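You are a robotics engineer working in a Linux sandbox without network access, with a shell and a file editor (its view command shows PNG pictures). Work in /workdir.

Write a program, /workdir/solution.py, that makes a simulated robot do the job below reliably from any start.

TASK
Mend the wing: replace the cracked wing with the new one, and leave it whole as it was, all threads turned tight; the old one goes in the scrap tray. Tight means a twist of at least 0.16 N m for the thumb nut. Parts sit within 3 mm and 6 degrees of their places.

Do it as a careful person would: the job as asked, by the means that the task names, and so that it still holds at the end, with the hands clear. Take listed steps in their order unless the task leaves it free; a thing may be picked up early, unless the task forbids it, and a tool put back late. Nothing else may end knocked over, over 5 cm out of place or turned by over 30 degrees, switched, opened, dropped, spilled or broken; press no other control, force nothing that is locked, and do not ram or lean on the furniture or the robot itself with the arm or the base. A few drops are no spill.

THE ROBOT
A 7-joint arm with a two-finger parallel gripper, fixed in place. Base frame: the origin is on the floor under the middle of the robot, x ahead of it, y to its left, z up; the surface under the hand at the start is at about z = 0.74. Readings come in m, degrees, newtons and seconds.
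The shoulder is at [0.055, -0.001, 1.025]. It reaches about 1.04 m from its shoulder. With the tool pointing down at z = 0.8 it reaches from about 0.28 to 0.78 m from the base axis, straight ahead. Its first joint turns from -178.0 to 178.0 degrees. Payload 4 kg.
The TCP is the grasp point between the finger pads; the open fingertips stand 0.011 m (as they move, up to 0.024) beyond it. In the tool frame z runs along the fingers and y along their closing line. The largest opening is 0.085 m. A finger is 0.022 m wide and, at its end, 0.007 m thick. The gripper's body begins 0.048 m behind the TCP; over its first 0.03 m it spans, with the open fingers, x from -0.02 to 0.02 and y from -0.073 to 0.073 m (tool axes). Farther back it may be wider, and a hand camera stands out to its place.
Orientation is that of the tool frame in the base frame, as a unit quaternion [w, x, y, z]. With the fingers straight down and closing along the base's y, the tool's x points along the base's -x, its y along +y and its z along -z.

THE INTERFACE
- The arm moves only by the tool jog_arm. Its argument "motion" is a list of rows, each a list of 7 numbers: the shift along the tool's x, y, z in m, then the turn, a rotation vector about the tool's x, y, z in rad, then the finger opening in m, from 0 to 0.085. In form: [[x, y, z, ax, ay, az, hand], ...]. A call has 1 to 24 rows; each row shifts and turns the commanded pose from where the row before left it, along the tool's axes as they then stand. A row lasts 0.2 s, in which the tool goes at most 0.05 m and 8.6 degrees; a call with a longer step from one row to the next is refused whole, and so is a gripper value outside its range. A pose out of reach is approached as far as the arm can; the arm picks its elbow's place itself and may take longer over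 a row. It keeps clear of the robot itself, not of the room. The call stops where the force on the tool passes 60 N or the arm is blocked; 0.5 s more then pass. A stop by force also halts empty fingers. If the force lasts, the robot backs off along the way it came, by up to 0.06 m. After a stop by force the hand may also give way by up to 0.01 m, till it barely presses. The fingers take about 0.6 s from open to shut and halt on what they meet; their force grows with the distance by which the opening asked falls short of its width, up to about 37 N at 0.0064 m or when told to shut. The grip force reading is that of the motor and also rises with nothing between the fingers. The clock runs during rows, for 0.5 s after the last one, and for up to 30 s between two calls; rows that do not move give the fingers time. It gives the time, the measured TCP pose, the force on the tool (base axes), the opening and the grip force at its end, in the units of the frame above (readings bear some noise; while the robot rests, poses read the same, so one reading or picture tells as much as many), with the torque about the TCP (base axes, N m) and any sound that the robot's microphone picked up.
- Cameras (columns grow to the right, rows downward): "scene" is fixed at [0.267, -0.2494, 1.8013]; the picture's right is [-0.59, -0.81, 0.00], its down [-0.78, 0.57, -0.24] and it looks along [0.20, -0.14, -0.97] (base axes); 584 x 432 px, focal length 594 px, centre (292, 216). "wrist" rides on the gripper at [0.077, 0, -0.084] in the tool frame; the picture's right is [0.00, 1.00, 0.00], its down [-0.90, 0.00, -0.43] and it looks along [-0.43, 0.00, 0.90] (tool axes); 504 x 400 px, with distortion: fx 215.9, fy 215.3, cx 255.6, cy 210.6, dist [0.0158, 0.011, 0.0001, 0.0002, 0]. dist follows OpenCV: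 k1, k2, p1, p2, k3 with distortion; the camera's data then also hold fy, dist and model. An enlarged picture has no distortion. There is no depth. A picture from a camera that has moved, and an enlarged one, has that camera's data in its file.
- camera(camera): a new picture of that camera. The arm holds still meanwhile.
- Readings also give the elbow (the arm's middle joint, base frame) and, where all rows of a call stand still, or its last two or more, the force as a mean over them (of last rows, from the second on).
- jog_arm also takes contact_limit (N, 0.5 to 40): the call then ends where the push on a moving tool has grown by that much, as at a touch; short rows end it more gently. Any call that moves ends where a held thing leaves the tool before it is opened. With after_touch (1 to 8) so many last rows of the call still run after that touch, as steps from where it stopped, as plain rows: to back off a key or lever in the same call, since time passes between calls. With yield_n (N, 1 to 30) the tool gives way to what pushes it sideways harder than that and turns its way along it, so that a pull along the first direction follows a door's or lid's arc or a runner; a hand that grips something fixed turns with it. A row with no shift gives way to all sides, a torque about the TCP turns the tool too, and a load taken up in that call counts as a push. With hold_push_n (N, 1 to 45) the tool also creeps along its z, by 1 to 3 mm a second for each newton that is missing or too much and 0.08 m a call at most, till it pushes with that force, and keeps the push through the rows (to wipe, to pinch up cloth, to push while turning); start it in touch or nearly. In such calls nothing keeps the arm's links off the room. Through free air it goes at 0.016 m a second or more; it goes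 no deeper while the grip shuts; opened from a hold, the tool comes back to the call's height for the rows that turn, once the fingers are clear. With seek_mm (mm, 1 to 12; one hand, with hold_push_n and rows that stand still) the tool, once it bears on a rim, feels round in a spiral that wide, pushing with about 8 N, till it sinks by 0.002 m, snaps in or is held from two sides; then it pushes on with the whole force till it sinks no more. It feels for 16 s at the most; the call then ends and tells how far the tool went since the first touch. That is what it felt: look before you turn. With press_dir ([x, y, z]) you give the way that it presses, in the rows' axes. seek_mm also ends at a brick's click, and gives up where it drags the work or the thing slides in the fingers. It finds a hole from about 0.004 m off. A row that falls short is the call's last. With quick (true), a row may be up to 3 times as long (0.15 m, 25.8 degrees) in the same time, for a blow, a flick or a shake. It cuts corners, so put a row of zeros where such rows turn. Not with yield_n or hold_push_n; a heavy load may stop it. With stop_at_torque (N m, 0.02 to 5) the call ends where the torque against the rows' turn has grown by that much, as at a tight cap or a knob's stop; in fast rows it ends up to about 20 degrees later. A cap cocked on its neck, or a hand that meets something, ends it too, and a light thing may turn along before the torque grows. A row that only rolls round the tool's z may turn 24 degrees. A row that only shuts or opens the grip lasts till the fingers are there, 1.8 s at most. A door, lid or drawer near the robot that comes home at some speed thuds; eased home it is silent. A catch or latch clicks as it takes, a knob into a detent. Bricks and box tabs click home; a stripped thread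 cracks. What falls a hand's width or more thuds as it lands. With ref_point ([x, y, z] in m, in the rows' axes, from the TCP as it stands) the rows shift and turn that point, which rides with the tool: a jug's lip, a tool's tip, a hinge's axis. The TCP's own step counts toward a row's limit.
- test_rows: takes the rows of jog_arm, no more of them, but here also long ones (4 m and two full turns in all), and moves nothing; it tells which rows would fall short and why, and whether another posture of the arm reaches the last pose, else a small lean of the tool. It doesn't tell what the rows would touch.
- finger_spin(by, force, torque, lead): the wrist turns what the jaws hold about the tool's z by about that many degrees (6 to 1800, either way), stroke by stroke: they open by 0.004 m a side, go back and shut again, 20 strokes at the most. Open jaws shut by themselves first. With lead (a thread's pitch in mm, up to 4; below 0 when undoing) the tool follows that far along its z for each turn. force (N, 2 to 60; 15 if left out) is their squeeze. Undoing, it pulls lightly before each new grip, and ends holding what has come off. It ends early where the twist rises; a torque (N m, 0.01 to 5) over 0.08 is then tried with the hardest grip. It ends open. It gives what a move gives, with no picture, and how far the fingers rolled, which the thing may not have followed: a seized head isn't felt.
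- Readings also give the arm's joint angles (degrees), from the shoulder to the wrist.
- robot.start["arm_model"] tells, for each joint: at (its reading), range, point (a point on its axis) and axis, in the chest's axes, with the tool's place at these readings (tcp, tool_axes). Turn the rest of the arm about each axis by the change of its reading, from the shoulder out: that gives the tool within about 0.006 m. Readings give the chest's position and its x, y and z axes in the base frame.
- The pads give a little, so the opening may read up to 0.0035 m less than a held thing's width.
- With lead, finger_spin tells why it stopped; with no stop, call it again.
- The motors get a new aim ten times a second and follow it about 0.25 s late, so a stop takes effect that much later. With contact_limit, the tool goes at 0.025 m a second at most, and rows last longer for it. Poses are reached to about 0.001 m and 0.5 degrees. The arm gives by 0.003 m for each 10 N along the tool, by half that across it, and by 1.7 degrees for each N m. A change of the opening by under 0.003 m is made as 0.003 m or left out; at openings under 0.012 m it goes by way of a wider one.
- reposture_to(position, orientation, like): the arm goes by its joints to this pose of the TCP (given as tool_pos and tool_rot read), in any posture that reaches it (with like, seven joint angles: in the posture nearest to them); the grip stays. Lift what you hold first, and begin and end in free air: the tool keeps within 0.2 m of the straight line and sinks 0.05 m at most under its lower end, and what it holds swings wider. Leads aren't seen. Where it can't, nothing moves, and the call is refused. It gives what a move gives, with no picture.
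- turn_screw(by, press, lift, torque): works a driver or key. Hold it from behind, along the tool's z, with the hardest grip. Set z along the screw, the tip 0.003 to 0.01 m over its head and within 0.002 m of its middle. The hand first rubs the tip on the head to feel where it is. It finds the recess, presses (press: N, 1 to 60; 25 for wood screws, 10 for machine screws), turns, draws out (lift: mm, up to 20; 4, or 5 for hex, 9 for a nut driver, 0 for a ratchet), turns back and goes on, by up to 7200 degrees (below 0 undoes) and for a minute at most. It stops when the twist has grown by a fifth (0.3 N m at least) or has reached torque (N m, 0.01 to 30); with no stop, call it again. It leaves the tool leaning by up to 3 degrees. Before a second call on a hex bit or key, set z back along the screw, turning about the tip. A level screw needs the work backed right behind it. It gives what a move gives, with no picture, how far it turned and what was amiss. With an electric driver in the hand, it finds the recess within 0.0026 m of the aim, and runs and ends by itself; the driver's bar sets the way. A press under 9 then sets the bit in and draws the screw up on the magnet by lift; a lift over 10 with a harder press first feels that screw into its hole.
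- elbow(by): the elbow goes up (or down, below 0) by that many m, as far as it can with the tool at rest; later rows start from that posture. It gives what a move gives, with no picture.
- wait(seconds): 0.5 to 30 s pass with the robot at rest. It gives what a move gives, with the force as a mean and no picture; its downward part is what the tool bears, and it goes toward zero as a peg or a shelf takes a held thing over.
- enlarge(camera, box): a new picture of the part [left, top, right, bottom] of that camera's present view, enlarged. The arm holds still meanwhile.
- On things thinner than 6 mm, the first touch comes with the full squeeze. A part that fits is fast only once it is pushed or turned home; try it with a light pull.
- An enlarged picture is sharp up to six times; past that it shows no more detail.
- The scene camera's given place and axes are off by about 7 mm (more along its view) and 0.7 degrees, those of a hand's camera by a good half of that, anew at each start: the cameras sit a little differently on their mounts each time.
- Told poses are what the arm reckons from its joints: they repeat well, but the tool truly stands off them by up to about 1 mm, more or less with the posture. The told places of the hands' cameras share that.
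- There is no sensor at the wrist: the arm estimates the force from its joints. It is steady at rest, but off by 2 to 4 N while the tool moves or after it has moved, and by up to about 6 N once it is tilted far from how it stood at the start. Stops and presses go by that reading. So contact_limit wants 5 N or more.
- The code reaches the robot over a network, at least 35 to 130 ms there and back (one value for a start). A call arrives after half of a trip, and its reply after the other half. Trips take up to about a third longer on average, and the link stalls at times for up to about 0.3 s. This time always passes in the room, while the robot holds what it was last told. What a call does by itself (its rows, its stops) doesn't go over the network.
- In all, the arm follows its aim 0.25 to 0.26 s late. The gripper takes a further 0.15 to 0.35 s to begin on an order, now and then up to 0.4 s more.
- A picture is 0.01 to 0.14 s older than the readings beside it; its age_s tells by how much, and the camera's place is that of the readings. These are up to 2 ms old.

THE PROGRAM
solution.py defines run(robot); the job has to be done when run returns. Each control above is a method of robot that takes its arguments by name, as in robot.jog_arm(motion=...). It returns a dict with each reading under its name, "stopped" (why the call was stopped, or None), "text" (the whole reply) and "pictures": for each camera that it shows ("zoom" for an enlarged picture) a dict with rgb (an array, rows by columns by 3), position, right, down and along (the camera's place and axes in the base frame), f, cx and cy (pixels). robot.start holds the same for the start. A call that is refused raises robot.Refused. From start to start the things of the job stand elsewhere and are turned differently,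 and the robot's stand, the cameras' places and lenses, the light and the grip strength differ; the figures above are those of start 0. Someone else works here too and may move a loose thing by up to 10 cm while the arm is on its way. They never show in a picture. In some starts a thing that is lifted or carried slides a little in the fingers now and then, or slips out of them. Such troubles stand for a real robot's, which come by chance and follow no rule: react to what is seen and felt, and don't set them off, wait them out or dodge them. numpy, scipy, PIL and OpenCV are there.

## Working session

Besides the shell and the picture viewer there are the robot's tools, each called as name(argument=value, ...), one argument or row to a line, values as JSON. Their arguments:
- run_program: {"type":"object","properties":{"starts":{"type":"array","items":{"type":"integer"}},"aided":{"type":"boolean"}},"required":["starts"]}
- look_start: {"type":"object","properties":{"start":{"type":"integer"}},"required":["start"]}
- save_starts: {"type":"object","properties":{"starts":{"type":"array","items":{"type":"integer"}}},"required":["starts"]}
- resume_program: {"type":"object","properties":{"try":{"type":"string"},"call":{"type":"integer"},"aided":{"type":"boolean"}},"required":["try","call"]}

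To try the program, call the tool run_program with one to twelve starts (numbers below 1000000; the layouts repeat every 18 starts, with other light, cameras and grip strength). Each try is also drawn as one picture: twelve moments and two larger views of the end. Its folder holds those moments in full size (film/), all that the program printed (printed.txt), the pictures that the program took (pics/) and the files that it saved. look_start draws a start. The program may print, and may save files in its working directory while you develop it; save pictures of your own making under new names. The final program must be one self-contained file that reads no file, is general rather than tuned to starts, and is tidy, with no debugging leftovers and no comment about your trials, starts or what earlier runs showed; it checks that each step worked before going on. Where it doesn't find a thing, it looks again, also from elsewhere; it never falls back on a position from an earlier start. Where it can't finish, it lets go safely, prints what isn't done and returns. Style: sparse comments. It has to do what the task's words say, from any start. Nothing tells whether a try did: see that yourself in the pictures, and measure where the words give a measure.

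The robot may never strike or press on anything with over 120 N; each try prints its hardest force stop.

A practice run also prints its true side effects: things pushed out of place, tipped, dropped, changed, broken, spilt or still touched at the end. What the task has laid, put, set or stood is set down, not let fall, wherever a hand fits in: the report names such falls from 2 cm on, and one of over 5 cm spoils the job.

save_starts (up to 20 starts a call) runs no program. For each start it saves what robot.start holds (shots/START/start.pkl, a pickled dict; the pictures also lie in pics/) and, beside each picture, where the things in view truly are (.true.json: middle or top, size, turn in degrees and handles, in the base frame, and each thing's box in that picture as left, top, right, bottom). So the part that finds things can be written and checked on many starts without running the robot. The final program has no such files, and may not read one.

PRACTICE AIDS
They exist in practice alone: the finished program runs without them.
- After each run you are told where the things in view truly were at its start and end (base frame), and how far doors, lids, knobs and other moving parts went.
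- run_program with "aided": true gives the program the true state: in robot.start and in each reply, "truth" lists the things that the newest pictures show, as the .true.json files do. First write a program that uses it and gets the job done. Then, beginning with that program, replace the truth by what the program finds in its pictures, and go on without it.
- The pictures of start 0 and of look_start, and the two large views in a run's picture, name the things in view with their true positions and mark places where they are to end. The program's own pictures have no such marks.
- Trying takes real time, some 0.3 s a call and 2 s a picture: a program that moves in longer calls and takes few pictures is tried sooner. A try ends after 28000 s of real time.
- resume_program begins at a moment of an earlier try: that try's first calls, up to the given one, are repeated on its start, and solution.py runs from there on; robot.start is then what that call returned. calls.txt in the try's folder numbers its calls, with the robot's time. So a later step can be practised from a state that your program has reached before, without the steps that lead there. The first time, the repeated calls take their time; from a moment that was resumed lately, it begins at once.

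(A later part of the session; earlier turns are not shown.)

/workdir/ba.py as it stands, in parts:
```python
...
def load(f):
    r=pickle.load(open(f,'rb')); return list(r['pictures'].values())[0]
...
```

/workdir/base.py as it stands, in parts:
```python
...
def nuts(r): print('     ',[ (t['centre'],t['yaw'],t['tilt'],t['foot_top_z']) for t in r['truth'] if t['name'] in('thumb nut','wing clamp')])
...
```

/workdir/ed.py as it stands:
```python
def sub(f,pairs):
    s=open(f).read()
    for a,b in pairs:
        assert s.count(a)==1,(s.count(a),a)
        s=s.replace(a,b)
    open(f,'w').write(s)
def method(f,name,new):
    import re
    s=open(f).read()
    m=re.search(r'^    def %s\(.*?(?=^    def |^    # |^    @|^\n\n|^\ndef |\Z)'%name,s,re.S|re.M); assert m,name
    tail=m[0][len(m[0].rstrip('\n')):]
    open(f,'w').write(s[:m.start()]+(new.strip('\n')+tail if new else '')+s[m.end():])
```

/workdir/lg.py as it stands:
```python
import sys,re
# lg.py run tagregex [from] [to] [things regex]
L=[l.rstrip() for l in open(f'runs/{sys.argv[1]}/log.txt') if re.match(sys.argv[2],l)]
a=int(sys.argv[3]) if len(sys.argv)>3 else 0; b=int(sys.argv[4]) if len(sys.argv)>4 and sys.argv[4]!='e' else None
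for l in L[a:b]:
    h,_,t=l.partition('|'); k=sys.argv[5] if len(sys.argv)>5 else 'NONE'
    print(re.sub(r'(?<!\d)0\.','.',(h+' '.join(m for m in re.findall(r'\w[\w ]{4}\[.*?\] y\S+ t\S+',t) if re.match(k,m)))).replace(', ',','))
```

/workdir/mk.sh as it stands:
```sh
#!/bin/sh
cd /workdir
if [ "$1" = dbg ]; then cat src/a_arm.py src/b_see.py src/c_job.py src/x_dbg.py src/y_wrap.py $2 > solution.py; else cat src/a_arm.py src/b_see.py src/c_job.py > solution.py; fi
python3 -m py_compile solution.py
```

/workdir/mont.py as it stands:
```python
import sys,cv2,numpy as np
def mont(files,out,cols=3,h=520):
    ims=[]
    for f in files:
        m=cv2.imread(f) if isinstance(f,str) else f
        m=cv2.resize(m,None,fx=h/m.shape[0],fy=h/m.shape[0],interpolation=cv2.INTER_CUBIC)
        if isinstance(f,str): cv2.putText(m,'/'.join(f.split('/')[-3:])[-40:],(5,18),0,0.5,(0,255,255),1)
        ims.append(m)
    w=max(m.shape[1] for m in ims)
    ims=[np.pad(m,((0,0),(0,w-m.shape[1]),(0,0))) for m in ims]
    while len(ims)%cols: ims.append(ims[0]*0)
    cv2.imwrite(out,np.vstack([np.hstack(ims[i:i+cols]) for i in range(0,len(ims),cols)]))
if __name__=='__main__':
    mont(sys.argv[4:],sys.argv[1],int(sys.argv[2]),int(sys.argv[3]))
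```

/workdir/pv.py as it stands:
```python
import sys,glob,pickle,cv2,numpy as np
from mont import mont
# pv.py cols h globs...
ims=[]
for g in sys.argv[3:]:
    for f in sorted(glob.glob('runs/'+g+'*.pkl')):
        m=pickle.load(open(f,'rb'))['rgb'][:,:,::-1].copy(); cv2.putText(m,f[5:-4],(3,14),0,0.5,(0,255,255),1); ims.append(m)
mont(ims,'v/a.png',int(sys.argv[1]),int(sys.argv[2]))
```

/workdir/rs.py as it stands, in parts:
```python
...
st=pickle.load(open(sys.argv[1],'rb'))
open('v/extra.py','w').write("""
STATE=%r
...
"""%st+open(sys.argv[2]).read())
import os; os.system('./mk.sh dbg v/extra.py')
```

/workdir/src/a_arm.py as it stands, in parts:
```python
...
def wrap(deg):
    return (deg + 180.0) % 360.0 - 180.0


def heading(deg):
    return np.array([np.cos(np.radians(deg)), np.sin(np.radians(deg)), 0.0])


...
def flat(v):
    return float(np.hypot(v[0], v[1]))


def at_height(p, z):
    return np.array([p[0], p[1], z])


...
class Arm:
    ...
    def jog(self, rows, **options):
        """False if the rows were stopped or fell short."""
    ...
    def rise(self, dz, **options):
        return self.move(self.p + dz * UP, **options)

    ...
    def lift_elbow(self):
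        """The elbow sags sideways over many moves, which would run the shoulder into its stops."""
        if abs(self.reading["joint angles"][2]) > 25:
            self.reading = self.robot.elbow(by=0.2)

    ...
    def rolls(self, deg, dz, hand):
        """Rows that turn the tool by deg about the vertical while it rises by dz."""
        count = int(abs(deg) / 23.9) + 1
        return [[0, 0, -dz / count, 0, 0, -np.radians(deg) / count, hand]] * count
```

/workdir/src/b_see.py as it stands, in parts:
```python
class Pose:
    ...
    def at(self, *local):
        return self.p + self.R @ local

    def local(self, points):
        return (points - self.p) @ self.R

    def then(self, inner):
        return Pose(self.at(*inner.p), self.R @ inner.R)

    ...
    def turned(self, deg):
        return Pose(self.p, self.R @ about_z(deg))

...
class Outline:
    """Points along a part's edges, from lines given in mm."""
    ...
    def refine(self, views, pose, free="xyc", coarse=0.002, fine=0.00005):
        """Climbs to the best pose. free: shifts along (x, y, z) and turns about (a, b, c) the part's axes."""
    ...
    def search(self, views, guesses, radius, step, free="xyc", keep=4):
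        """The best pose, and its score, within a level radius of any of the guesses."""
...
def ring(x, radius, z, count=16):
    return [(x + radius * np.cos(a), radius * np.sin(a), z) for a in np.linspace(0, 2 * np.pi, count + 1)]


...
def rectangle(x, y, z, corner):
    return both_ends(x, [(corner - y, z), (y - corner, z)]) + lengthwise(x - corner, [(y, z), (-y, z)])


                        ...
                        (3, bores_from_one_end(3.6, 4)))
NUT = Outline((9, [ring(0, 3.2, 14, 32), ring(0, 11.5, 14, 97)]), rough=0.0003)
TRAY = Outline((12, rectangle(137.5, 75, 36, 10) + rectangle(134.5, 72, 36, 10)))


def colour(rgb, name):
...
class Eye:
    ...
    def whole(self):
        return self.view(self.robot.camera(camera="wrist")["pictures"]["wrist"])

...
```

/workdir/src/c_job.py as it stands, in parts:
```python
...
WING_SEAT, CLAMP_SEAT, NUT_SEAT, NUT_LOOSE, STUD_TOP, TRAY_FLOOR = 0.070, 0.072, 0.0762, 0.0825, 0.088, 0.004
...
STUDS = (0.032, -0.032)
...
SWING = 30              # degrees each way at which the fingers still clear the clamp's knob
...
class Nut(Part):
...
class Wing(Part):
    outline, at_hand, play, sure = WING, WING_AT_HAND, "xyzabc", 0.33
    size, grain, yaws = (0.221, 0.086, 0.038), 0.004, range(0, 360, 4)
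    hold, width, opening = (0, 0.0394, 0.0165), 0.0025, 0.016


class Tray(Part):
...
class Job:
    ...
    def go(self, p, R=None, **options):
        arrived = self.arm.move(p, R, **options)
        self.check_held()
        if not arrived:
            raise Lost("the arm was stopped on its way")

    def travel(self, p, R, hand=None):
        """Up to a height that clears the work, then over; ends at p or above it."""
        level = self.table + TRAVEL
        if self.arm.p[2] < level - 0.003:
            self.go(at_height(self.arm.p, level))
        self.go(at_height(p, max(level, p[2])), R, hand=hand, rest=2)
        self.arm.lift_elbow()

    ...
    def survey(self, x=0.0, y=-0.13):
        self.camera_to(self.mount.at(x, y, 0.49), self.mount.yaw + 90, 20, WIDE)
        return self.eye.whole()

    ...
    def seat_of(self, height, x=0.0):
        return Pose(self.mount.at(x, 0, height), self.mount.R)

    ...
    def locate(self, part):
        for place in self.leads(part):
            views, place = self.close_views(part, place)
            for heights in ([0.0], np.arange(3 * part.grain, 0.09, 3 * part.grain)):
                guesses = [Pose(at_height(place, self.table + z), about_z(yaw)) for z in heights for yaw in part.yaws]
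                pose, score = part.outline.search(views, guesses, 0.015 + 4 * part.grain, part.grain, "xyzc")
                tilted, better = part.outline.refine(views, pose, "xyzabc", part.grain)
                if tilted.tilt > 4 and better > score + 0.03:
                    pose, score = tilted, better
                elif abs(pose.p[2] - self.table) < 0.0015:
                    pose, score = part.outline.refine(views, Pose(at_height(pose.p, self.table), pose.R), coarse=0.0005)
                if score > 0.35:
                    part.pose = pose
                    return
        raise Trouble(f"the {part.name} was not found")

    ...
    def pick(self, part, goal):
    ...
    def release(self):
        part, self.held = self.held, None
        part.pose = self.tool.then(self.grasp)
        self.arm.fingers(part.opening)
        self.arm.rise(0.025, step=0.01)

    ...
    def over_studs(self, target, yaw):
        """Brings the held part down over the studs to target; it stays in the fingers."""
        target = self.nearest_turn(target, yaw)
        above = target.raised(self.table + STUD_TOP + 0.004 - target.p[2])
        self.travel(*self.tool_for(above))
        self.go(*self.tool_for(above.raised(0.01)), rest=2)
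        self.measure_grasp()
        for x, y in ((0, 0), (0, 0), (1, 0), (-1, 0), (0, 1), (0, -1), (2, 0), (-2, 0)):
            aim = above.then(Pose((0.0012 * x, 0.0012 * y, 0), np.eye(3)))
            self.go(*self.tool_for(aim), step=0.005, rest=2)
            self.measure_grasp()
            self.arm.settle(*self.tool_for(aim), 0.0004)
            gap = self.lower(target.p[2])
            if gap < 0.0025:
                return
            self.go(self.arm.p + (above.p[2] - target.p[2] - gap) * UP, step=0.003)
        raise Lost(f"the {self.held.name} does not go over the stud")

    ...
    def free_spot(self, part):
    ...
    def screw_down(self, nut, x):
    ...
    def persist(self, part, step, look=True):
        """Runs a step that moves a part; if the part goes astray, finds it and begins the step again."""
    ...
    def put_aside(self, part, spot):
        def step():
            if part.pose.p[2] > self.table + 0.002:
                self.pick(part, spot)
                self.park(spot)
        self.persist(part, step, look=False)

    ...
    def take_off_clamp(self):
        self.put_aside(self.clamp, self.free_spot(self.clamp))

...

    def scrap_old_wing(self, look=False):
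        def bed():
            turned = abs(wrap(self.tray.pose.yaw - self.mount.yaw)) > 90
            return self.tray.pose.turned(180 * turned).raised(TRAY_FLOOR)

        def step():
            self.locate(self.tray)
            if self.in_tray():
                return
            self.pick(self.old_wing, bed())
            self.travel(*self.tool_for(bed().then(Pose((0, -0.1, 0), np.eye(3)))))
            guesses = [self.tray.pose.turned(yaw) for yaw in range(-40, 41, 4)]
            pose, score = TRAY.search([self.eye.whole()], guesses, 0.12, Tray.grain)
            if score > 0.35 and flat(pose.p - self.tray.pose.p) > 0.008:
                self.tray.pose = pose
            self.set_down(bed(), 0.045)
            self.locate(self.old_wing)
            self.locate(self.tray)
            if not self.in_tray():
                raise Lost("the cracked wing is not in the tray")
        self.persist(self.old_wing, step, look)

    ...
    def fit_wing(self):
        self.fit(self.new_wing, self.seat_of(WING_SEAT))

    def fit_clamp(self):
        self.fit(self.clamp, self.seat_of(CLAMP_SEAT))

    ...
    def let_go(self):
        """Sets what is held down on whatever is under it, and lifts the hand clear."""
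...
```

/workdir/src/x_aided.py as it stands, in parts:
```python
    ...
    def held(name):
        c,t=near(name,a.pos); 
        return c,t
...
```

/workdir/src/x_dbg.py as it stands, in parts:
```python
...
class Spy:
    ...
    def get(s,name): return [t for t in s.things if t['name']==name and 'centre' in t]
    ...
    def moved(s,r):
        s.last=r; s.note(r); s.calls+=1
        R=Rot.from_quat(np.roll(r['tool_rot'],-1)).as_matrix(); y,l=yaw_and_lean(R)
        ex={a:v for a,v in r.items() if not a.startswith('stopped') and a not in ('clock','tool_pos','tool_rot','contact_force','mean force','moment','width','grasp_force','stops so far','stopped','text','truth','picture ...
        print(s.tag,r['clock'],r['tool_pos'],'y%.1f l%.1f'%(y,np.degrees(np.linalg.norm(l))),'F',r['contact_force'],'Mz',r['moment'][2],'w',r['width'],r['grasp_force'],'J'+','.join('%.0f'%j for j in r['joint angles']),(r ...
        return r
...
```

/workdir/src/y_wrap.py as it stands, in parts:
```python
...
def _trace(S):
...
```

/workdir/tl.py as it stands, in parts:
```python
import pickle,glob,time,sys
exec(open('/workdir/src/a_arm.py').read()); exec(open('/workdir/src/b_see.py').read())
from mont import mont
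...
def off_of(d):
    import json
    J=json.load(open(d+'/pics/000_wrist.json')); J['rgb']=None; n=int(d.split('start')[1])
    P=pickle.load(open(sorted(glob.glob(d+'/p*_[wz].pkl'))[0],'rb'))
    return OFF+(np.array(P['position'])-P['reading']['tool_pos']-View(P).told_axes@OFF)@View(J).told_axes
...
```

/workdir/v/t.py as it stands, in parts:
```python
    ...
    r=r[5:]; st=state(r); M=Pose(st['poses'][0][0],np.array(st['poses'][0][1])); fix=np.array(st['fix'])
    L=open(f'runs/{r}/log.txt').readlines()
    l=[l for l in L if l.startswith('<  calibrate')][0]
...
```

```bash
cd /workdir && python3 - <<'E'
from ed import *
sub('src/b_see.py',[('ring(0, 11.5, 14, 97)','ring(0, 11.4, 14, 97)'),
('''rectangle(134.5, 72, 36, 10)))
''','''rectangle(134.5, 72, 36, 10)))
TRAY_PAST_WING = Outline((12, rectangle(137.5, 75, 36, 10)[:3] + rectangle(134.5, 72, 36, 10)[:3]))
''')])
sub('src/c_job.py',[('WING_AT_HAND, "xyzabc", 0.33','WING_AT_HAND, "xyzbc", 0.35'),
('elif abs(pose.p[2] - self.table) < 0.0015:','elif pose.p[2] < self.table + 0.003:'),
('''            guesses = [self.tray.pose.turned(yaw) for yaw in range(-40, 41, 4)]
            pose, score = TRAY.search([self.eye.whole()], guesses, 0.12, Tray.grain)
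            if score > 0.35 and flat(pose.p - self.tray.pose.p) > 0.008:
                self.tray.pose = pose
''','''            self.follow_tray()
'''),
('''    def scrap_old_wing(self''','''    def follow_tray(self):
        """Looks past the held wing, in case the tray has been moved."""
        views = [self.eye.whole()]
        _, unmoved = TRAY_PAST_WING.refine(views, self.tray.pose, coarse=0.001)
        guesses = [self.tray.pose.turned(yaw) for yaw in range(-40, 41, 4)]
        pose, score = TRAY_PAST_WING.search(views, guesses, 0.12, Tray.grain)
        if score > max(0.35, unmoved + 0.1):
            self.tray.pose = pose

    def scrap_old_wing(self'''),
('''        for x, y in ((0, 0), (0, 0), (1, 0), (-1, 0), (0, 1), (0, -1), (2, 0), (-2, 0)):
            aim = above.then(Pose((0.0012 * x, 0.0012 * y, 0), np.eye(3)))
''','''        for shift in [np.zeros(3)] + [r * heading(way) for r in (0.001, 0.002) for way in (0, 120, 240, 180, 300, 60)]:
            aim = Pose(above.at(*shift), above.R)
'''),
])
E
cat > src/z_chaos.py <<'E'

import os,random
def run(robot):
    S=Spy(robot); _trace(S); job=Job(S)
    rnd=random.Random(os.urandom(8))
    key=min(STATES,key=lambda k:abs(k[0]-robot.start['clock'])+100*np.linalg.norm(np.array(k[1])-S.start['tool_pos']))
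    st=STATES[key]; stage=st['stage']
    job.eye.fix[:]=st['fix']; job.table=st['table']; job.work_yaw=st['work_yaw']; job.arm.hand=st['hand']
    job.eye.in_tool.told_place=job.eye.in_tool.told_axes@np.array(st['off'])
    P=[None if p is None else Pose(p[0],np.array(p[1])) for p in st['poses']]
    job.mount=P[0]
    for q,p in zip(job.nuts+[job.clamp,job.old_wing,job.new_wing,job.tray],P[1:]): q.pose=p
    left=[rnd.uniform(*RANGE)]; d0=left[0]; jog=S.jog_arm
    names={'first nut':'thumb nut','second nut':'thumb nut','clamp':'wing clamp'}
    def where(part): return [(job.mount.local(np.array(t['centre'])).round(3).tolist(),round(wrap(t['yaw']-job.mount.yaw)),t['tilt']) for t in S.get(names.get(part.name,part.name))]
    def chaos(motion,**k):
        if job.held and left[0]>0:
            for i,row in enumerate(motion):
                left[0]-=np.linalg.norm(row[:3])
                if left[0]<=0:
                    if i: jog(motion=motion[:i])
                    w=max(0.012,job.held.width+0.004)
                    jog(motion=[r[:6]+[w] for r in motion[i:i+2]])
                    r=dict(jog(motion=[[0]*6+[row[6]]])); r['stopped']='test drop'
                    print('DROP',job.held.name,'after %.3f'%d0,'at',job.mount.local(np.array(r['tool_pos'])).round(3).tolist(),'->',where(job.held)); return r
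        return jog(motion=motion,**k)
    S.jog_arm=chaos
    try: STAGE(job,stage); print('OK stage',stage)
    except (Trouble,robot.Refused) as e: print('FAILED stage',stage,e); job.let_go()
    job.survey(); print([where(p) for p in ([job.nuts[0]] if stage in(1,3,8,9) else [job.clamp] if stage in (4,7) else [job.old_wing,job.new_wing])])
def STAGE(job,stage):
    if stage in(1,3):
        job.arm.rise(0.025,step=0.01); n=job.nuts[stage//2]; job.put_aside(n,job.free_spot(n))
    if stage==4: job.take_off_clamp()
    if stage==5: job.scrap_old_wing()
    if stage==6: job.fit_wing()
    if stage==7: job.fit_clamp()
    if stage in(8,9): job.fit_nut(job.nuts[stage-8],STUDS[stage-8])
E
cat > ch.py <<'E'
import sys,os
exec(open('tl.py').read())
# ch.py lo hi [more.py]: builds the drop test
ST={}
for r in sorted(glob.glob('runs/019_*')):
    row=[]; L=[l for l in open(r+'/log.txt') if ' Mz ' in l]
    for i,f in enumerate(sorted(glob.glob(r+'/state*'))[:10]):
        st=pickle.load(open(f,'rb')); st['stage']=i; st['off']=off_of(r).tolist(); st['hand']=float(st['hand'])
        l=[l for l in L if l.split('[')[0].split()[-1]==str(st['clock'])][0]
        ST[st['clock'],tuple(eval(l[l.index('['):l.index(']')+1]))]=st; row.append('%d:%d'%(i,int(f.split('_')[2])))
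    if len(sys.argv)==1: print(r[5:],*row)
if len(sys.argv)>1:
    open('v/extra.py','w').write('\nSTATES=%r\nRANGE=(%s,%s)\n'%(ST,sys.argv[1],sys.argv[2])+open('src/z_chaos.py').read()+''.join(open(f).read() for f in sys.argv[3:]))
    os.system('./mk.sh dbg v/extra.py')
E
python3 - <<'E'
from ed import *
method('/workdir/src/c_job.py','fit_nuts','''
    def fit_nut(self, nut, x):
        seat = self.seat_of(NUT_LOOSE, x)

        def step():
            if flat(nut.pose.p - seat.p) > 0.003 or nut.pose.p[2] > seat.p[2] + 0.002:
                self.pick(nut, seat)
                self.over_studs(seat, self.work_yaw + SWING)
                self.held, nut.pose = None, seat
                self.arm.jog(self.arm.rolls(-2 * SWING, -0.001, Nut.squeeze) + [[0] * 6 + [Nut.opening]]
                             + self.arm.rolls(2 * SWING, 0.002, Nut.opening) + [[0] * 6 + [Nut.opening]])
            self.screw_down(nut, x)
        self.persist(nut, step)

    def fit_nuts(self):
        for nut, x in zip(self.nuts, STUDS):
            self.fit_nut(nut, x)
''')
E
python3 ch.py; python3 ch.py 0.012 0.05
```

```text
019_start18 0:23 1:93 2:108 3:193 4:208 5:226 6:268 7:304 8:333 9:464
019_start19 0:26 1:104 2:120 3:191 4:206 5:226 6:282 7:316 8:345 9:459
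019_start20 0:22 1:108 2:123 3:197 4:212 5:229 6:267 7:299 8:329 9:444
019_start21 0:28 1:97 2:113 3:196 4:211 5:229 6:269 7:306 8:335 9:434
019_start22 0:24 1:100 2:117 3:186 4:203 5:221 6:257 7:290 8:320 9:429
019_start23 0:24 1:102 2:117 3:192 4:207 5:224 6:260 7:313 8:342 9:487
019_start24 0:22 1:99 2:114 3:195 4:210 5:228 6:265 7:297 8:324 9:421
019_start27 0:26 1:105 2:121 3:201 4:216 5:234 6:269 7:315 8:342 9:450
019_start28 0:26 1:92 2:108 3:186 4:202 5:220 6:258 7:294 8:333 9:436
019_start30 0:27 1:100 2:117 3:203 4:219 5:237 6:276 7:313 8:346 9:458
019_start31 0:26 1:112 2:127 3:197 4:212 5:231 6:267 7:302 8:329 9:456
019_start35 0:23 1:97 2:112 3:196 4:211 5:230 6:263 7:312 8:340 9:445
```

resume_program(
  try="019_start18",
  call=93,
  aided=true,
)

```text
start 18: the program ran to its end; ended at 238 s after 25 calls; force stops 0; side effects: none; picture: runs/020_start18/film.png
truly, at the start (base frame, m): new wing middle [0.668, -0.238, 0.759], turned 111.0 degrees; wing clamp middle [0.513, -0.371, 0.82], turned -135.0 degrees; thumb nut middle [0.535, -0.349, 0.823], turned -135.0 degrees; thumb nut middle [0.49, -0.394, 0.823], turned -135.0 degrees; cracked wing middle [0.513, -0.372, 0.829], turned -135.0 degrees; scrap top [0.229, -0.52, 0.744], turned -152.0 degrees; scrap tray middle [0.229, -0.52, 0.758], turned -152.0 degrees
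truly, at the end (base frame, m): new wing middle [0.668, -0.238, 0.759], turned 111.0 degrees; wing clamp middle [0.513, -0.371, 0.82], turned -135.0 degrees; thumb nut middle [0.535, -0.349, 0.823], turned -135.0 degrees; thumb nut middle [0.206, -0.141, 0.752], turned 119.0 degrees; cracked wing middle [0.513, -0.372, 0.829], turned -135.0 degrees; scrap top [0.229, -0.52, 0.744], turned -152.0 degrees
DROP first nut after 0.050 at [0.019, -0.067, 0.15] -> [([-0.032, 0.0, 0.083], 0, 0), ([0.072, -0.321, 0.012], 73, 90)]
Trying again: the first nut slipped out of the fingers.
OK stage 1
[[([-0.032, 0.0, 0.083], 0, 0), ([0.055, -0.379, 0.012], -106, 90)]]
```

resume_program(
  try="019_start18",
  call=193,
  aided=true,
)

```text
start 18: the program ran to its end; ended at 480 s after 39 calls; force stops 0; side effects: none; picture: runs/021_start18/film.png
truly, at the start (base frame, m): new wing middle [0.668, -0.238, 0.759], turned 111.0 degrees; wing clamp middle [0.513, -0.371, 0.82], turned -135.0 degrees; thumb nut middle [0.535, -0.349, 0.823], turned -135.0 degrees; thumb nut middle [0.49, -0.394, 0.823], turned -135.0 degrees; cracked wing middle [0.513, -0.372, 0.829], turned -135.0 degrees; scrap top [0.229, -0.52, 0.744], turned -152.0 degrees; scrap tray middle [0.229, -0.52, 0.758], turned -152.0 degrees
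truly, at the end (base frame, m): new wing middle [0.668, -0.238, 0.759], turned 111.0 degrees; wing clamp middle [0.513, -0.372, 0.821], turned -135.0 degrees; thumb nut middle [0.419, -0.171, 0.747], turned -96.0 degrees; thumb nut middle [0.391, -0.25, 0.747], turned 154.0 degrees; cracked wing middle [0.513, -0.372, 0.829], turned -135.0 degrees; scrap top [0.229, -0.52, 0.744], turned -152.0 degrees
DROP second nut after 0.048 at [-0.045, -0.059, 0.15] -> [([-0.043, -0.037, 0.079], 39, 0), ([0.0, -0.172, 0.007], -71, 0)]
Trying again: the second nut slipped out of the fingers.
OK stage 3
[[([-0.075, -0.208, 0.007], 39, 0), ([0.0, -0.172, 0.007], -71, 0)]]
```

resume_program(
  try="019_start18",
  call=208,
  aided=true,
)

```text
start 18: the program ran to its end; ended at 511 s after 37 calls; force stops 0; side effects: none; picture: runs/022_start18/film.png
truly, at the start (base frame, m): new wing middle [0.668, -0.238, 0.759], turned 111.0 degrees; wing clamp middle [0.513, -0.371, 0.82], turned -135.0 degrees; thumb nut middle [0.535, -0.349, 0.823], turned -135.0 degrees; thumb nut middle [0.49, -0.394, 0.823], turned -135.0 degrees; cracked wing middle [0.513, -0.372, 0.829], turned -135.0 degrees; scrap top [0.229, -0.52, 0.744], turned -152.0 degrees; scrap tray middle [0.229, -0.52, 0.758], turned -152.0 degrees
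truly, at the end (base frame, m): wing riser middle [0.513, -0.371, 0.806], turned -135.0 degrees; new wing middle [0.668, -0.238, 0.759], turned 111.0 degrees; wing clamp middle [0.278, -0.295, 0.748], turned -135.0 degrees; thumb nut middle [0.456, -0.19, 0.747], turned -90.0 degrees; thumb nut middle [0.391, -0.25, 0.747], turned 154.0 degrees; cracked wing middle [0.513, -0.372, 0.829], turned -135.0 degrees; scrap top [0.229, -0.52, 0.744], turned -152.0 degrees
DROP clamp after 0.014 at [-0.0, -0.0, 0.118] -> [([-0.001, 0.0, 0.081], -1, 0)]
Trying again: the clamp slipped out of the fingers.
OK stage 4
[[([0.112, -0.219, 0.008], 0, 0)]]
```

resume_program(
  try="019_start18",
  call=226,
  aided=true,
)

```text
start 18: the program ran to its end; ended at 660 s after 111 calls; force stops 0; side effects: none; picture: runs/023_start18/film.png
truly, at the start (base frame, m): new wing middle [0.668, -0.238, 0.759], turned 111.0 degrees; wing clamp middle [0.513, -0.371, 0.82], turned -135.0 degrees; thumb nut middle [0.535, -0.349, 0.823], turned -135.0 degrees; thumb nut middle [0.49, -0.394, 0.823], turned -135.0 degrees; cracked wing middle [0.513, -0.372, 0.829], turned -135.0 degrees; scrap top [0.229, -0.52, 0.744], turned -152.0 degrees; scrap tray middle [0.229, -0.52, 0.758], turned -152.0 degrees
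truly, at the end (base frame, m): wing riser middle [0.513, -0.371, 0.806], turned -135.0 degrees; new wing middle [0.668, -0.238, 0.759], turned 111.0 degrees; wing clamp middle [0.277, -0.294, 0.748], turned -135.0 degrees; thumb nut middle [0.456, -0.19, 0.747], turned -90.0 degrees; cracked wing middle [0.387, -0.344, 0.769], turned -87.0 degrees; scrap top [0.229, -0.52, 0.744], turned -152.0 degrees
DROP cracked wing after 0.045 at [0.058, 0.002, 0.149] -> [([0.069, -0.108, 0.029], 48, 5)]
Trying again: the cracked wing slipped out of the fingers.
Trying again: the fingers met something at the cracked wing.
Trying again: the fingers met something at the cracked wing.
Trying again: the fingers met something at the cracked wing.
Trying again: the fingers met something at the cracked wing.
Trying again: the fingers met something at the cracked wing.
FAILED stage 5 the cracked wing keeps going astray
[[([0.069, -0.108, 0.029], 48, 5)], [([-0.205, 0.015, 0.019], -114, 0)]]
```

```bash
cd /workdir && python3 lg.py 023_start18 . 0 e crack | grep -A16 '^<  let_go' | grep -v -e PIC -e '^>' | head -12 | cut -c1-200;  python3 lg.py 023_start18 . 0 e crack | grep -B7 '^!  pick' | grep -v -e PIC -e '^>' | head -7 | cut -c1-200; python3 lg.py 020_start18 . 0 e | grep -e search -e '<  loc'; ls runs/023_start18/*.pkl | head -12 | xargs -n1 basename | tr '\n' ' '; python3 pv.py 3 400 '023_start18/p00[6-9]' '023_start18/p01[0-1]' '020_start18/p00[6-8]'
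```

```text
<  let_go None  crack[.387,-.344,.769] y-87.0 t5
locate 517.2 [.3616,-.3956,.9768] y45.2 l8.2 F [.1,-1.4,-.6] Mz .01 w .0 29.6 J-72,32,-24,79,4,72,95   crack[.387,-.344,.769] y-87.0 t5
locate 518.2 [.3617,-.3955,.9766] y45.1 l8.3 F [.1,-.9,-.5] Mz .01 w .0 30.6 J-72,32,-24,79,4,72,95   crack[.387,-.344,.769] y-87.0 t5
locate 520.4 [.2696,-.3016,.9766] y45.1 l8.3 F [-.1,-.3,-.9] Mz .0 w .0 29.5 J-82,16,-26,104,-1,64,103   crack[.387,-.344,.769] y-87.0 t5
   ELBOW {'by': .2}
locate 521.3 [.2698,-.3018,.9765] y45.1 l8.3 F [-.3,-.5,-.6] Mz .0 w .0 29.9 J-82,16,-26,104,-1,64,103  {'out of reach,approached as far as the arm can': 'row 1'} crack[.387,-.344,.769] y-87.0 t5
   search 271 (P([.3868,-.3436,.7471] y-87.1 t.0),.6126) 2.6s
<  locate None P([.3871,-.3427,.7502] y-87.1 t5.0) crack[.387,-.344,.769] y-87.0 t5
locate 528.3 [.1407,-.5302,1.0005] y45.1 l8.3 F [.7,-.4,-.5] Mz .08 w .0 29.3 J-94,39,-19,62,5,86,123   crack[.387,-.344,.769] y-87.0 t5
locate 530.7 [.042,-.4293,1.001] y45.1 l8.2 F [.5,-1.5,.3] Mz .25 w .0 29.6 J-109,25,-20,85,2,77,135   crack[.387,-.344,.769] y-87.0 t5
--
<  let_go None  crack[.387,-.344,.769] y-87.0 t5
pick 537.4 [.4226,-.3454,.8912] y92.6 l5.3 F [.3,-.7,.6] Mz -.04 w .016 .0 J-52,35,-9,88,-0,58,138  {'out of reach,approached as far as the arm can': 'row 1'} crack[.387,-.344,.769] y-87.0 t5
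pick 539.2 [.4224,-.345,.8139] y92.6 l5.3 F [.0,.4,-.9] Mz .17 w .016 .0 J-52,42,-9,92,1,47,138   crack[.387,-.344,.769] y-87.0 t5
<  at_hand (P([.3871,-.3421,.7502] y-87.1 t5.0),.6181)  crack[.387,-.344,.769] y-87.0 t5
pick 541.4 [.4235,-.344,.8007] y92.6 l5.3 F [.3,-.6,1.7] Mz .17 w .016 .0 J-52,43,-9,93,1,45,138 stopped in row 6: the force on the tool changed by as much as was asked; the commanded pose now lies on
pick 542.6 [.424,-.3442,.8006] y92.6 l5.4 F [.3,-.7,.1] Mz .04 w .016 .0 J-52,43,-9,93,1,45,138 stopped in row 3: the force on the tool changed by as much as was asked; the commanded pose now lies on 
!  pick Lost('the fingers met something at the cracked wing') crack[.387,-.344,.769] y-87.0 t5
--
   search 129 (P([.4458,-.3541,.7398] y4.4 t.0),.3262) .3s
<  locate None P([.4462,-.3549,.729] y1.0 t10.1) 
p001_survey_w.pkl p002_locate_w.pkl p003_locate_z.pkl p004_locate_z.pkl p005_at_hand_z.pkl p006_locate_w.pkl p007_locate_z.pkl p008_locate_z.pkl p009_locate_w.pkl p010_locate_z.pkl p011_locate_z.pkl p012_at_hand_z.pkl 
```

View /workdir/v/a.png

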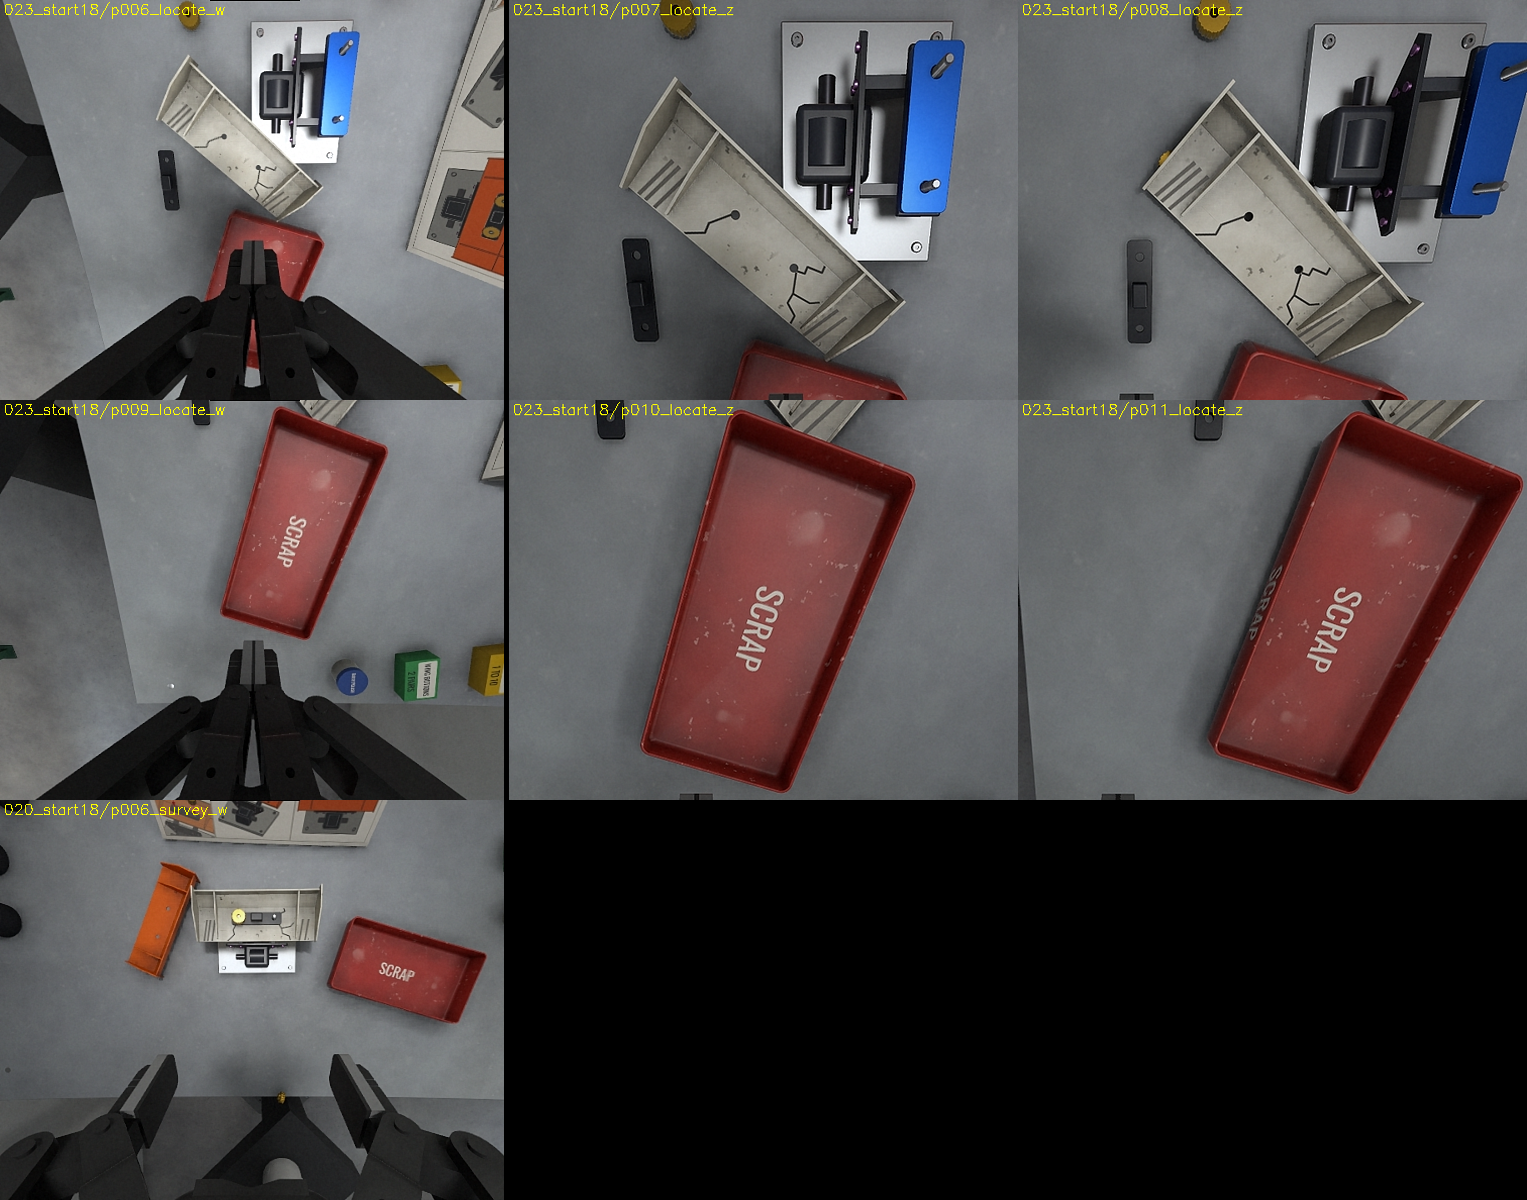

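```bash
cd /workdir && python3 - <<'E'
from ed import *
f='src/c_job.py'
sub('src/a_arm.py',[('[2]) > 25:','[2]) > 30:')])
sub(f,[('''            self.go(at_height(self.arm.p, level))
        self.go(at_height(p, max(level, p[2])), R, hand=hand, rest=2)
''','''            self.go(at_height(self.arm.p, level), step=0.01 if self.held else 0.035)
        self.go(at_height(p, max(level, p[2])), R, hand=hand, step=0.015 if self.held else 0.035, rest=2)
''')])
E
cat > v/m.py <<'E'

def STAGE(job,stage):
    S=job.robot; part={5:job.old_wing,6:job.new_wing,4:job.clamp,7:job.clamp,1:job.nuts[0],3:job.nuts[1],8:job.nuts[0]}[stage]
    if stage in(1,3): job.arm.rise(0.025,step=0.01)
    home=part.pose
    for i in range(14):
        if i or stage>5: job.locate(part)
        if stage<6 and np.linalg.norm(part.pose.p-home.p)>0.003:
            S.left[0]=0; job.pick(part,home); job.over_studs(home,job.work_yaw); job.release()
        S.left[0]=S.d0=random.Random(os.urandom(8)).uniform(*RANGE)*(2 if stage>5 else 1)
        try:
            job.pick(part,job.mount); job.travel(job.arm.p+job.mount.R@((0.2,-0.06,0) if stage==5 else (0,-0.2,0)),job.arm.R)
        except Lost as e: job.let_go()
E
python3 - <<'E'
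from ed import *
sub('/workdir/src/z_chaos.py',[("d0=left[0]; jog","S.d0=left[0]; S.left=left; jog"),("%d0","%S.d0")])
E
python3 ch.py 0.015 0.04 v/m.py
```

```text
(no output)
```

resume_program(
  try="019_start18",
  call=226,
  aided=true,
)

```text
start 18: the program ran to its end; ended at 974 s after 178 calls; force stops 0; side effects: none; picture: runs/024_start18/film.png
truly, at the start (base frame, m): new wing middle [0.668, -0.238, 0.759], turned 111.0 degrees; wing clamp middle [0.513, -0.371, 0.82], turned -135.0 degrees; thumb nut middle [0.535, -0.349, 0.823], turned -135.0 degrees; thumb nut middle [0.49, -0.394, 0.823], turned -135.0 degrees; cracked wing middle [0.513, -0.372, 0.829], turned -135.0 degrees; scrap top [0.229, -0.52, 0.744], turned -152.0 degrees; scrap tray middle [0.229, -0.52, 0.758], turned -152.0 degrees
truly, at the end (base frame, m): wing riser middle [0.513, -0.371, 0.806], turned -135.0 degrees; new wing middle [0.668, -0.238, 0.759], turned 111.0 degrees; wing clamp middle [0.277, -0.294, 0.748], turned -135.0 degrees; thumb nut middle [0.456, -0.19, 0.747], turned -90.0 degrees; thumb nut middle [0.391, -0.25, 0.747], turned 154.0 degrees; cracked wing middle [0.544, -0.404, 0.787], turned -135.0 degrees; scrap top [0.229, -0.52, 0.744], turned -152.0 degrees
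DROP cracked wing after 0.035 at [-0.0, 0.039, 0.15] -> [([-0.0, 0.001, 0.089], 1, 0)]
DROP cracked wing after 0.015 at [0.001, 0.039, 0.127] -> [([-0.001, 0.0, 0.089], 0, 0)]
DROP cracked wing after 0.037 at [-0.002, 0.039, 0.149] -> [([-0.0, 0.001, 0.089], 0, 0)]
DROP cracked wing after 0.029 at [-0.0, 0.039, 0.15] -> [([-0.0, 0.001, 0.089], 0, 0)]
DROP cracked wing after 0.025 at [0.0, 0.04, 0.15] -> [([-0.001, 0.0, 0.089], 0, 0)]
DROP cracked wing after 0.025 at [0.0, 0.039, 0.15] -> [([-0.001, 0.0, 0.089], 0, 0)]
DROP cracked wing after 0.036 at [-0.001, 0.039, 0.15] -> [([0.0, 0.002, 0.089], 1, 0)]
DROP cracked wing after 0.038 at [0.002, 0.04, 0.15] -> [([0.0, 0.045, 0.047], 0, 69)]
FAILED stage 5 the cracked wing is not where it was
[[([0.0, 0.045, 0.047], 0, 69)], [([-0.205, 0.015, 0.019], -114, 0)]]
```

resume_program(
  try="019_start18",
  call=268,
  aided=true,
)

```text
start 18: the program ran to its end; ended at 954 s after 226 calls; force stops 0; side effects: none; picture: runs/025_start18/film.png
truly, at the start (base frame, m): new wing middle [0.668, -0.238, 0.759], turned 111.0 degrees; wing clamp middle [0.513, -0.371, 0.82], turned -135.0 degrees; thumb nut middle [0.535, -0.349, 0.823], turned -135.0 degrees; thumb nut middle [0.49, -0.394, 0.823], turned -135.0 degrees; cracked wing middle [0.513, -0.372, 0.829], turned -135.0 degrees; scrap top [0.229, -0.52, 0.744], turned -152.0 degrees; scrap tray middle [0.229, -0.52, 0.758], turned -152.0 degrees
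truly, at the end (base frame, m): wing riser middle [0.513, -0.371, 0.806], turned -135.0 degrees; new wing middle [0.716, -0.221, 0.759], turned 108.0 degrees; wing clamp middle [0.277, -0.294, 0.748], turned -135.0 degrees; thumb nut middle [0.456, -0.19, 0.747], turned -90.0 degrees; thumb nut middle [0.391, -0.25, 0.747], turned 154.0 degrees; cracked wing middle [0.228, -0.523, 0.763], turned -152.0 degrees; scrap top [0.229, -0.52, 0.744], turned -152.0 degrees
DROP new wing after 0.071 at [-0.168, -0.001, 0.121] -> [([-0.204, 0.014, 0.019], -114, 0)]
DROP new wing after 0.058 at [-0.168, -0.001, 0.113] -> [([-0.206, 0.015, 0.019], -114, 0)]
DROP new wing after 0.048 at [-0.17, -0.0, 0.102] -> [([-0.209, 0.015, 0.019], -115, 0)]
DROP new wing after 0.072 at [-0.173, -0.0, 0.131] -> [([-0.215, 0.018, 0.019], -115, 0)]
DROP new wing after 0.077 at [-0.179, 0.002, 0.131] -> [([-0.218, 0.018, 0.019], -115, 0)]
DROP new wing after 0.032 at [-0.183, 0.003, 0.084] -> [([-0.219, 0.018, 0.019], -115, 0)]
DROP new wing after 0.034 at [-0.183, 0.003, 0.084] -> [([-0.222, 0.02, 0.019], -115, 0)]
DROP new wing after 0.040 at [-0.186, 0.004, 0.094] -> [([-0.23, 0.024, 0.019], -116, 0)]
DROP new wing after 0.031 at [-0.194, 0.008, 0.084] -> [([-0.229, 0.023, 0.019], -116, 0)]
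DROP new wing after 0.052 at [-0.193, 0.007, 0.103] -> [([-0.234, 0.027, 0.019], -116, 0)]
DROP new wing after 0.032 at [-0.199, 0.011, 0.084] -> [([-0.239, 0.03, 0.019], -116, 0)]
DROP new wing after 0.078 at [-0.204, 0.013, 0.132] -> [([-0.243, 0.032, 0.019], -117, 0)]
DROP new wing after 0.032 at [-0.208, 0.016, 0.084] -> [([-0.247, 0.035, 0.019], -117, 0)]
DROP new wing after 0.037 at [-0.212, 0.018, 0.094] -> [([-0.251, 0.037, 0.019], -117, 0)]
OK stage 6
[[([0.308, -0.093, 0.023], -17, 0)], [([-0.251, 0.037, 0.019], -117, 0)]]
```

resume_program(
  try="019_start18",
  call=208,
  aided=true,
)

```text
start 18: the program ran to its end; ended at 925 s after 226 calls; force stops 0; side effects: none; picture: runs/026_start18/film.png
truly, at the start (base frame, m): new wing middle [0.668, -0.238, 0.759], turned 111.0 degrees; wing clamp middle [0.513, -0.371, 0.82], turned -135.0 degrees; thumb nut middle [0.535, -0.349, 0.823], turned -135.0 degrees; thumb nut middle [0.49, -0.394, 0.823], turned -135.0 degrees; cracked wing middle [0.513, -0.372, 0.829], turned -135.0 degrees; scrap top [0.229, -0.52, 0.744], turned -152.0 degrees; scrap tray middle [0.229, -0.52, 0.758], turned -152.0 degrees
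truly, at the end (base frame, m): new wing middle [0.668, -0.238, 0.759], turned 111.0 degrees; wing clamp middle [0.512, -0.372, 0.82], turned -135.0 degrees; thumb nut middle [0.456, -0.19, 0.747], turned -90.0 degrees; thumb nut middle [0.391, -0.25, 0.747], turned 154.0 degrees; cracked wing middle [0.513, -0.372, 0.829], turned -135.0 degrees; scrap top [0.229, -0.52, 0.744], turned -152.0 degrees
DROP clamp after 0.038 at [0.0, -0.0, 0.15] -> [([-0.0, -0.001, 0.08], 0, 0)]
DROP clamp after 0.027 at [-0.002, -0.0, 0.141] -> [([-0.0, 0.001, 0.08], 1, 0)]
DROP clamp after 0.037 at [-0.001, 0.001, 0.15] -> [([-0.0, -0.001, 0.08], 1, 0)]
DROP clamp after 0.025 at [-0.001, -0.0, 0.141] -> [([-0.001, 0.0, 0.08], 1, 0)]
DROP clamp after 0.028 at [-0.002, 0.001, 0.142] -> [([-0.0, -0.001, 0.08], 0, 0)]
DROP clamp after 0.015 at [-0.001, -0.001, 0.121] -> [([-0.0, -0.001, 0.08], 0, 0)]
DROP clamp after 0.017 at [-0.001, 0.0, 0.122] -> [([-0.001, 0.0, 0.08], -1, 0)]
DROP clamp after 0.022 at [0.001, -0.0, 0.123] -> [([-0.0, 0.001, 0.08], 0, 0)]
DROP clamp after 0.022 at [-0.001, 0.001, 0.141] -> [([-0.0, -0.001, 0.08], 1, 0)]
DROP clamp after 0.025 at [-0.001, -0.0, 0.141] -> [([-0.0, 0.001, 0.08], 0, 0)]
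DROP clamp after 0.024 at [-0.0, 0.001, 0.141] -> [([-0.001, 0.0, 0.08], 0, 0)]
DROP clamp after 0.022 at [-0.002, 0.001, 0.141] -> [([-0.0, -0.001, 0.08], 0, 0)]
DROP clamp after 0.038 at [-0.001, -0.001, 0.149] -> [([-0.002, -0.006, 0.09], -8, 18)]
DROP clamp after 0.015 at [-0.001, -0.0, 0.121] -> [([0.0, 0.0, 0.08], 0, 0)]
OK stage 4
[[([0.0, 0.0, 0.08], 0, 0)]]
```

resume_program(
  try="019_start18",
  call=193,
  aided=true,
)

```text
start 18: the program ran to its end; ended at 503 s after 48 calls; force stops 0; side effects: none; picture: runs/027_start18/film.png
truly, at the start (base frame, m): new wing middle [0.668, -0.238, 0.759], turned 111.0 degrees; wing clamp middle [0.513, -0.371, 0.82], turned -135.0 degrees; thumb nut middle [0.535, -0.349, 0.823], turned -135.0 degrees; thumb nut middle [0.49, -0.394, 0.823], turned -135.0 degrees; cracked wing middle [0.513, -0.372, 0.829], turned -135.0 degrees; scrap top [0.229, -0.52, 0.744], turned -152.0 degrees; scrap tray middle [0.229, -0.52, 0.758], turned -152.0 degrees
truly, at the end (base frame, m): new wing middle [0.668, -0.238, 0.759], turned 111.0 degrees; wing clamp middle [0.513, -0.372, 0.82], turned -135.0 degrees; thumb nut middle [0.514, -0.326, 0.819], turned 175.0 degrees; thumb nut middle [0.391, -0.25, 0.747], turned 154.0 degrees; cracked wing middle [0.513, -0.372, 0.829], turned -135.0 degrees; scrap top [0.229, -0.52, 0.744], turned -152.0 degrees
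DROP second nut after 0.017 at [-0.032, -0.0, 0.129] -> [([-0.033, -0.002, 0.099], 29, 59), ([0.0, -0.172, 0.007], -71, 0)]
FAILED stage 3 the second nut was not found
[[([-0.033, -0.031, 0.079], -50, 180), ([0.0, -0.172, 0.007], -71, 0)]]
```

```bash
cd /workdir && python3 lg.py 027_start18 . 0 e | grep -e search -e '<  loc' -e PIC | tr '\n' ' '; echo; python3 lg.py 024_start18 . 0 e | grep -e search -e '<  loc' -e PIC | tail -12; n=$(ls runs/024_start18/p*locate*.pkl | tail -3 | sed 's/runs.//;s/.pkl//'); python3 pv.py 4 330 '027_start18/p00[2-9]' $n $(ls runs/024_start18/p*.pkl | tail -1| sed 's/runs.//;s/.pkl//')
```

```text
   PIC p001_at_hand_z    PIC p002_locate_w    PIC p003_locate_z    PIC p004_locate_z    search 129 (P([.5517,-.3624,.7318] y2.8 t.0),.3491) .5s    search 129 (P([.5442,-.3549,.7447] y1.9 t.0),.3451) 2.6s    PIC p005_survey_w    PIC p006_survey_w    PIC p007_locate_w    PIC p008_locate_z    PIC p009_locate_z    search 129 (P([.4937,-.3795,.7396] y1.3 t.0),.1175) .3s    search 129 (P([.512,-.3709,.8045] y.3 t.0),.1846) 2.5s    PIC p010_survey_w    PIC p011_locate_w    PIC p012_locate_z    PIC p013_locate_z    search 129 (P([.5413,-.2946,.7352] y-5.7 t.0),.1122) .4s    search 129 (P([.573,-.3093,.752] y-1.6 t.0),.1256) 2.2s    PIC p014_survey_w    PIC p015_locate_w    PIC p016_locate_z    PIC p017_locate_z    search 129 (P([.5505,-.363,.7298] y-6.0 t.0),.3360) .6s    search 129 (P([.5424,-.3548,.7449] y.6 t.0),.2765) 2.0s    PIC p018_survey_w 
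   PIC p044_locate_z
   search 271 (P([.5697,-.4184,.7486] y45.4 t.0),.2175) 2.5s
   search 271 (P([.5494,-.4115,.7833] y45.4 t.0),.3173) 11.8s
   PIC p045_survey_w
   PIC p046_locate_w
   PIC p047_locate_z
   PIC p048_locate_z
   search 271 (P([.5433,-.404,.7301] y44.9 t.0),.2212) 2.7s
   search 271 (P([.5489,-.4116,.7844] y45.5 t.0),.3213) 14.3s
<  locate None P([.547,-.4064,.7828] y45.3 t9.6) 
   PIC p049_at_hand_z
   PIC p050_survey_w
```

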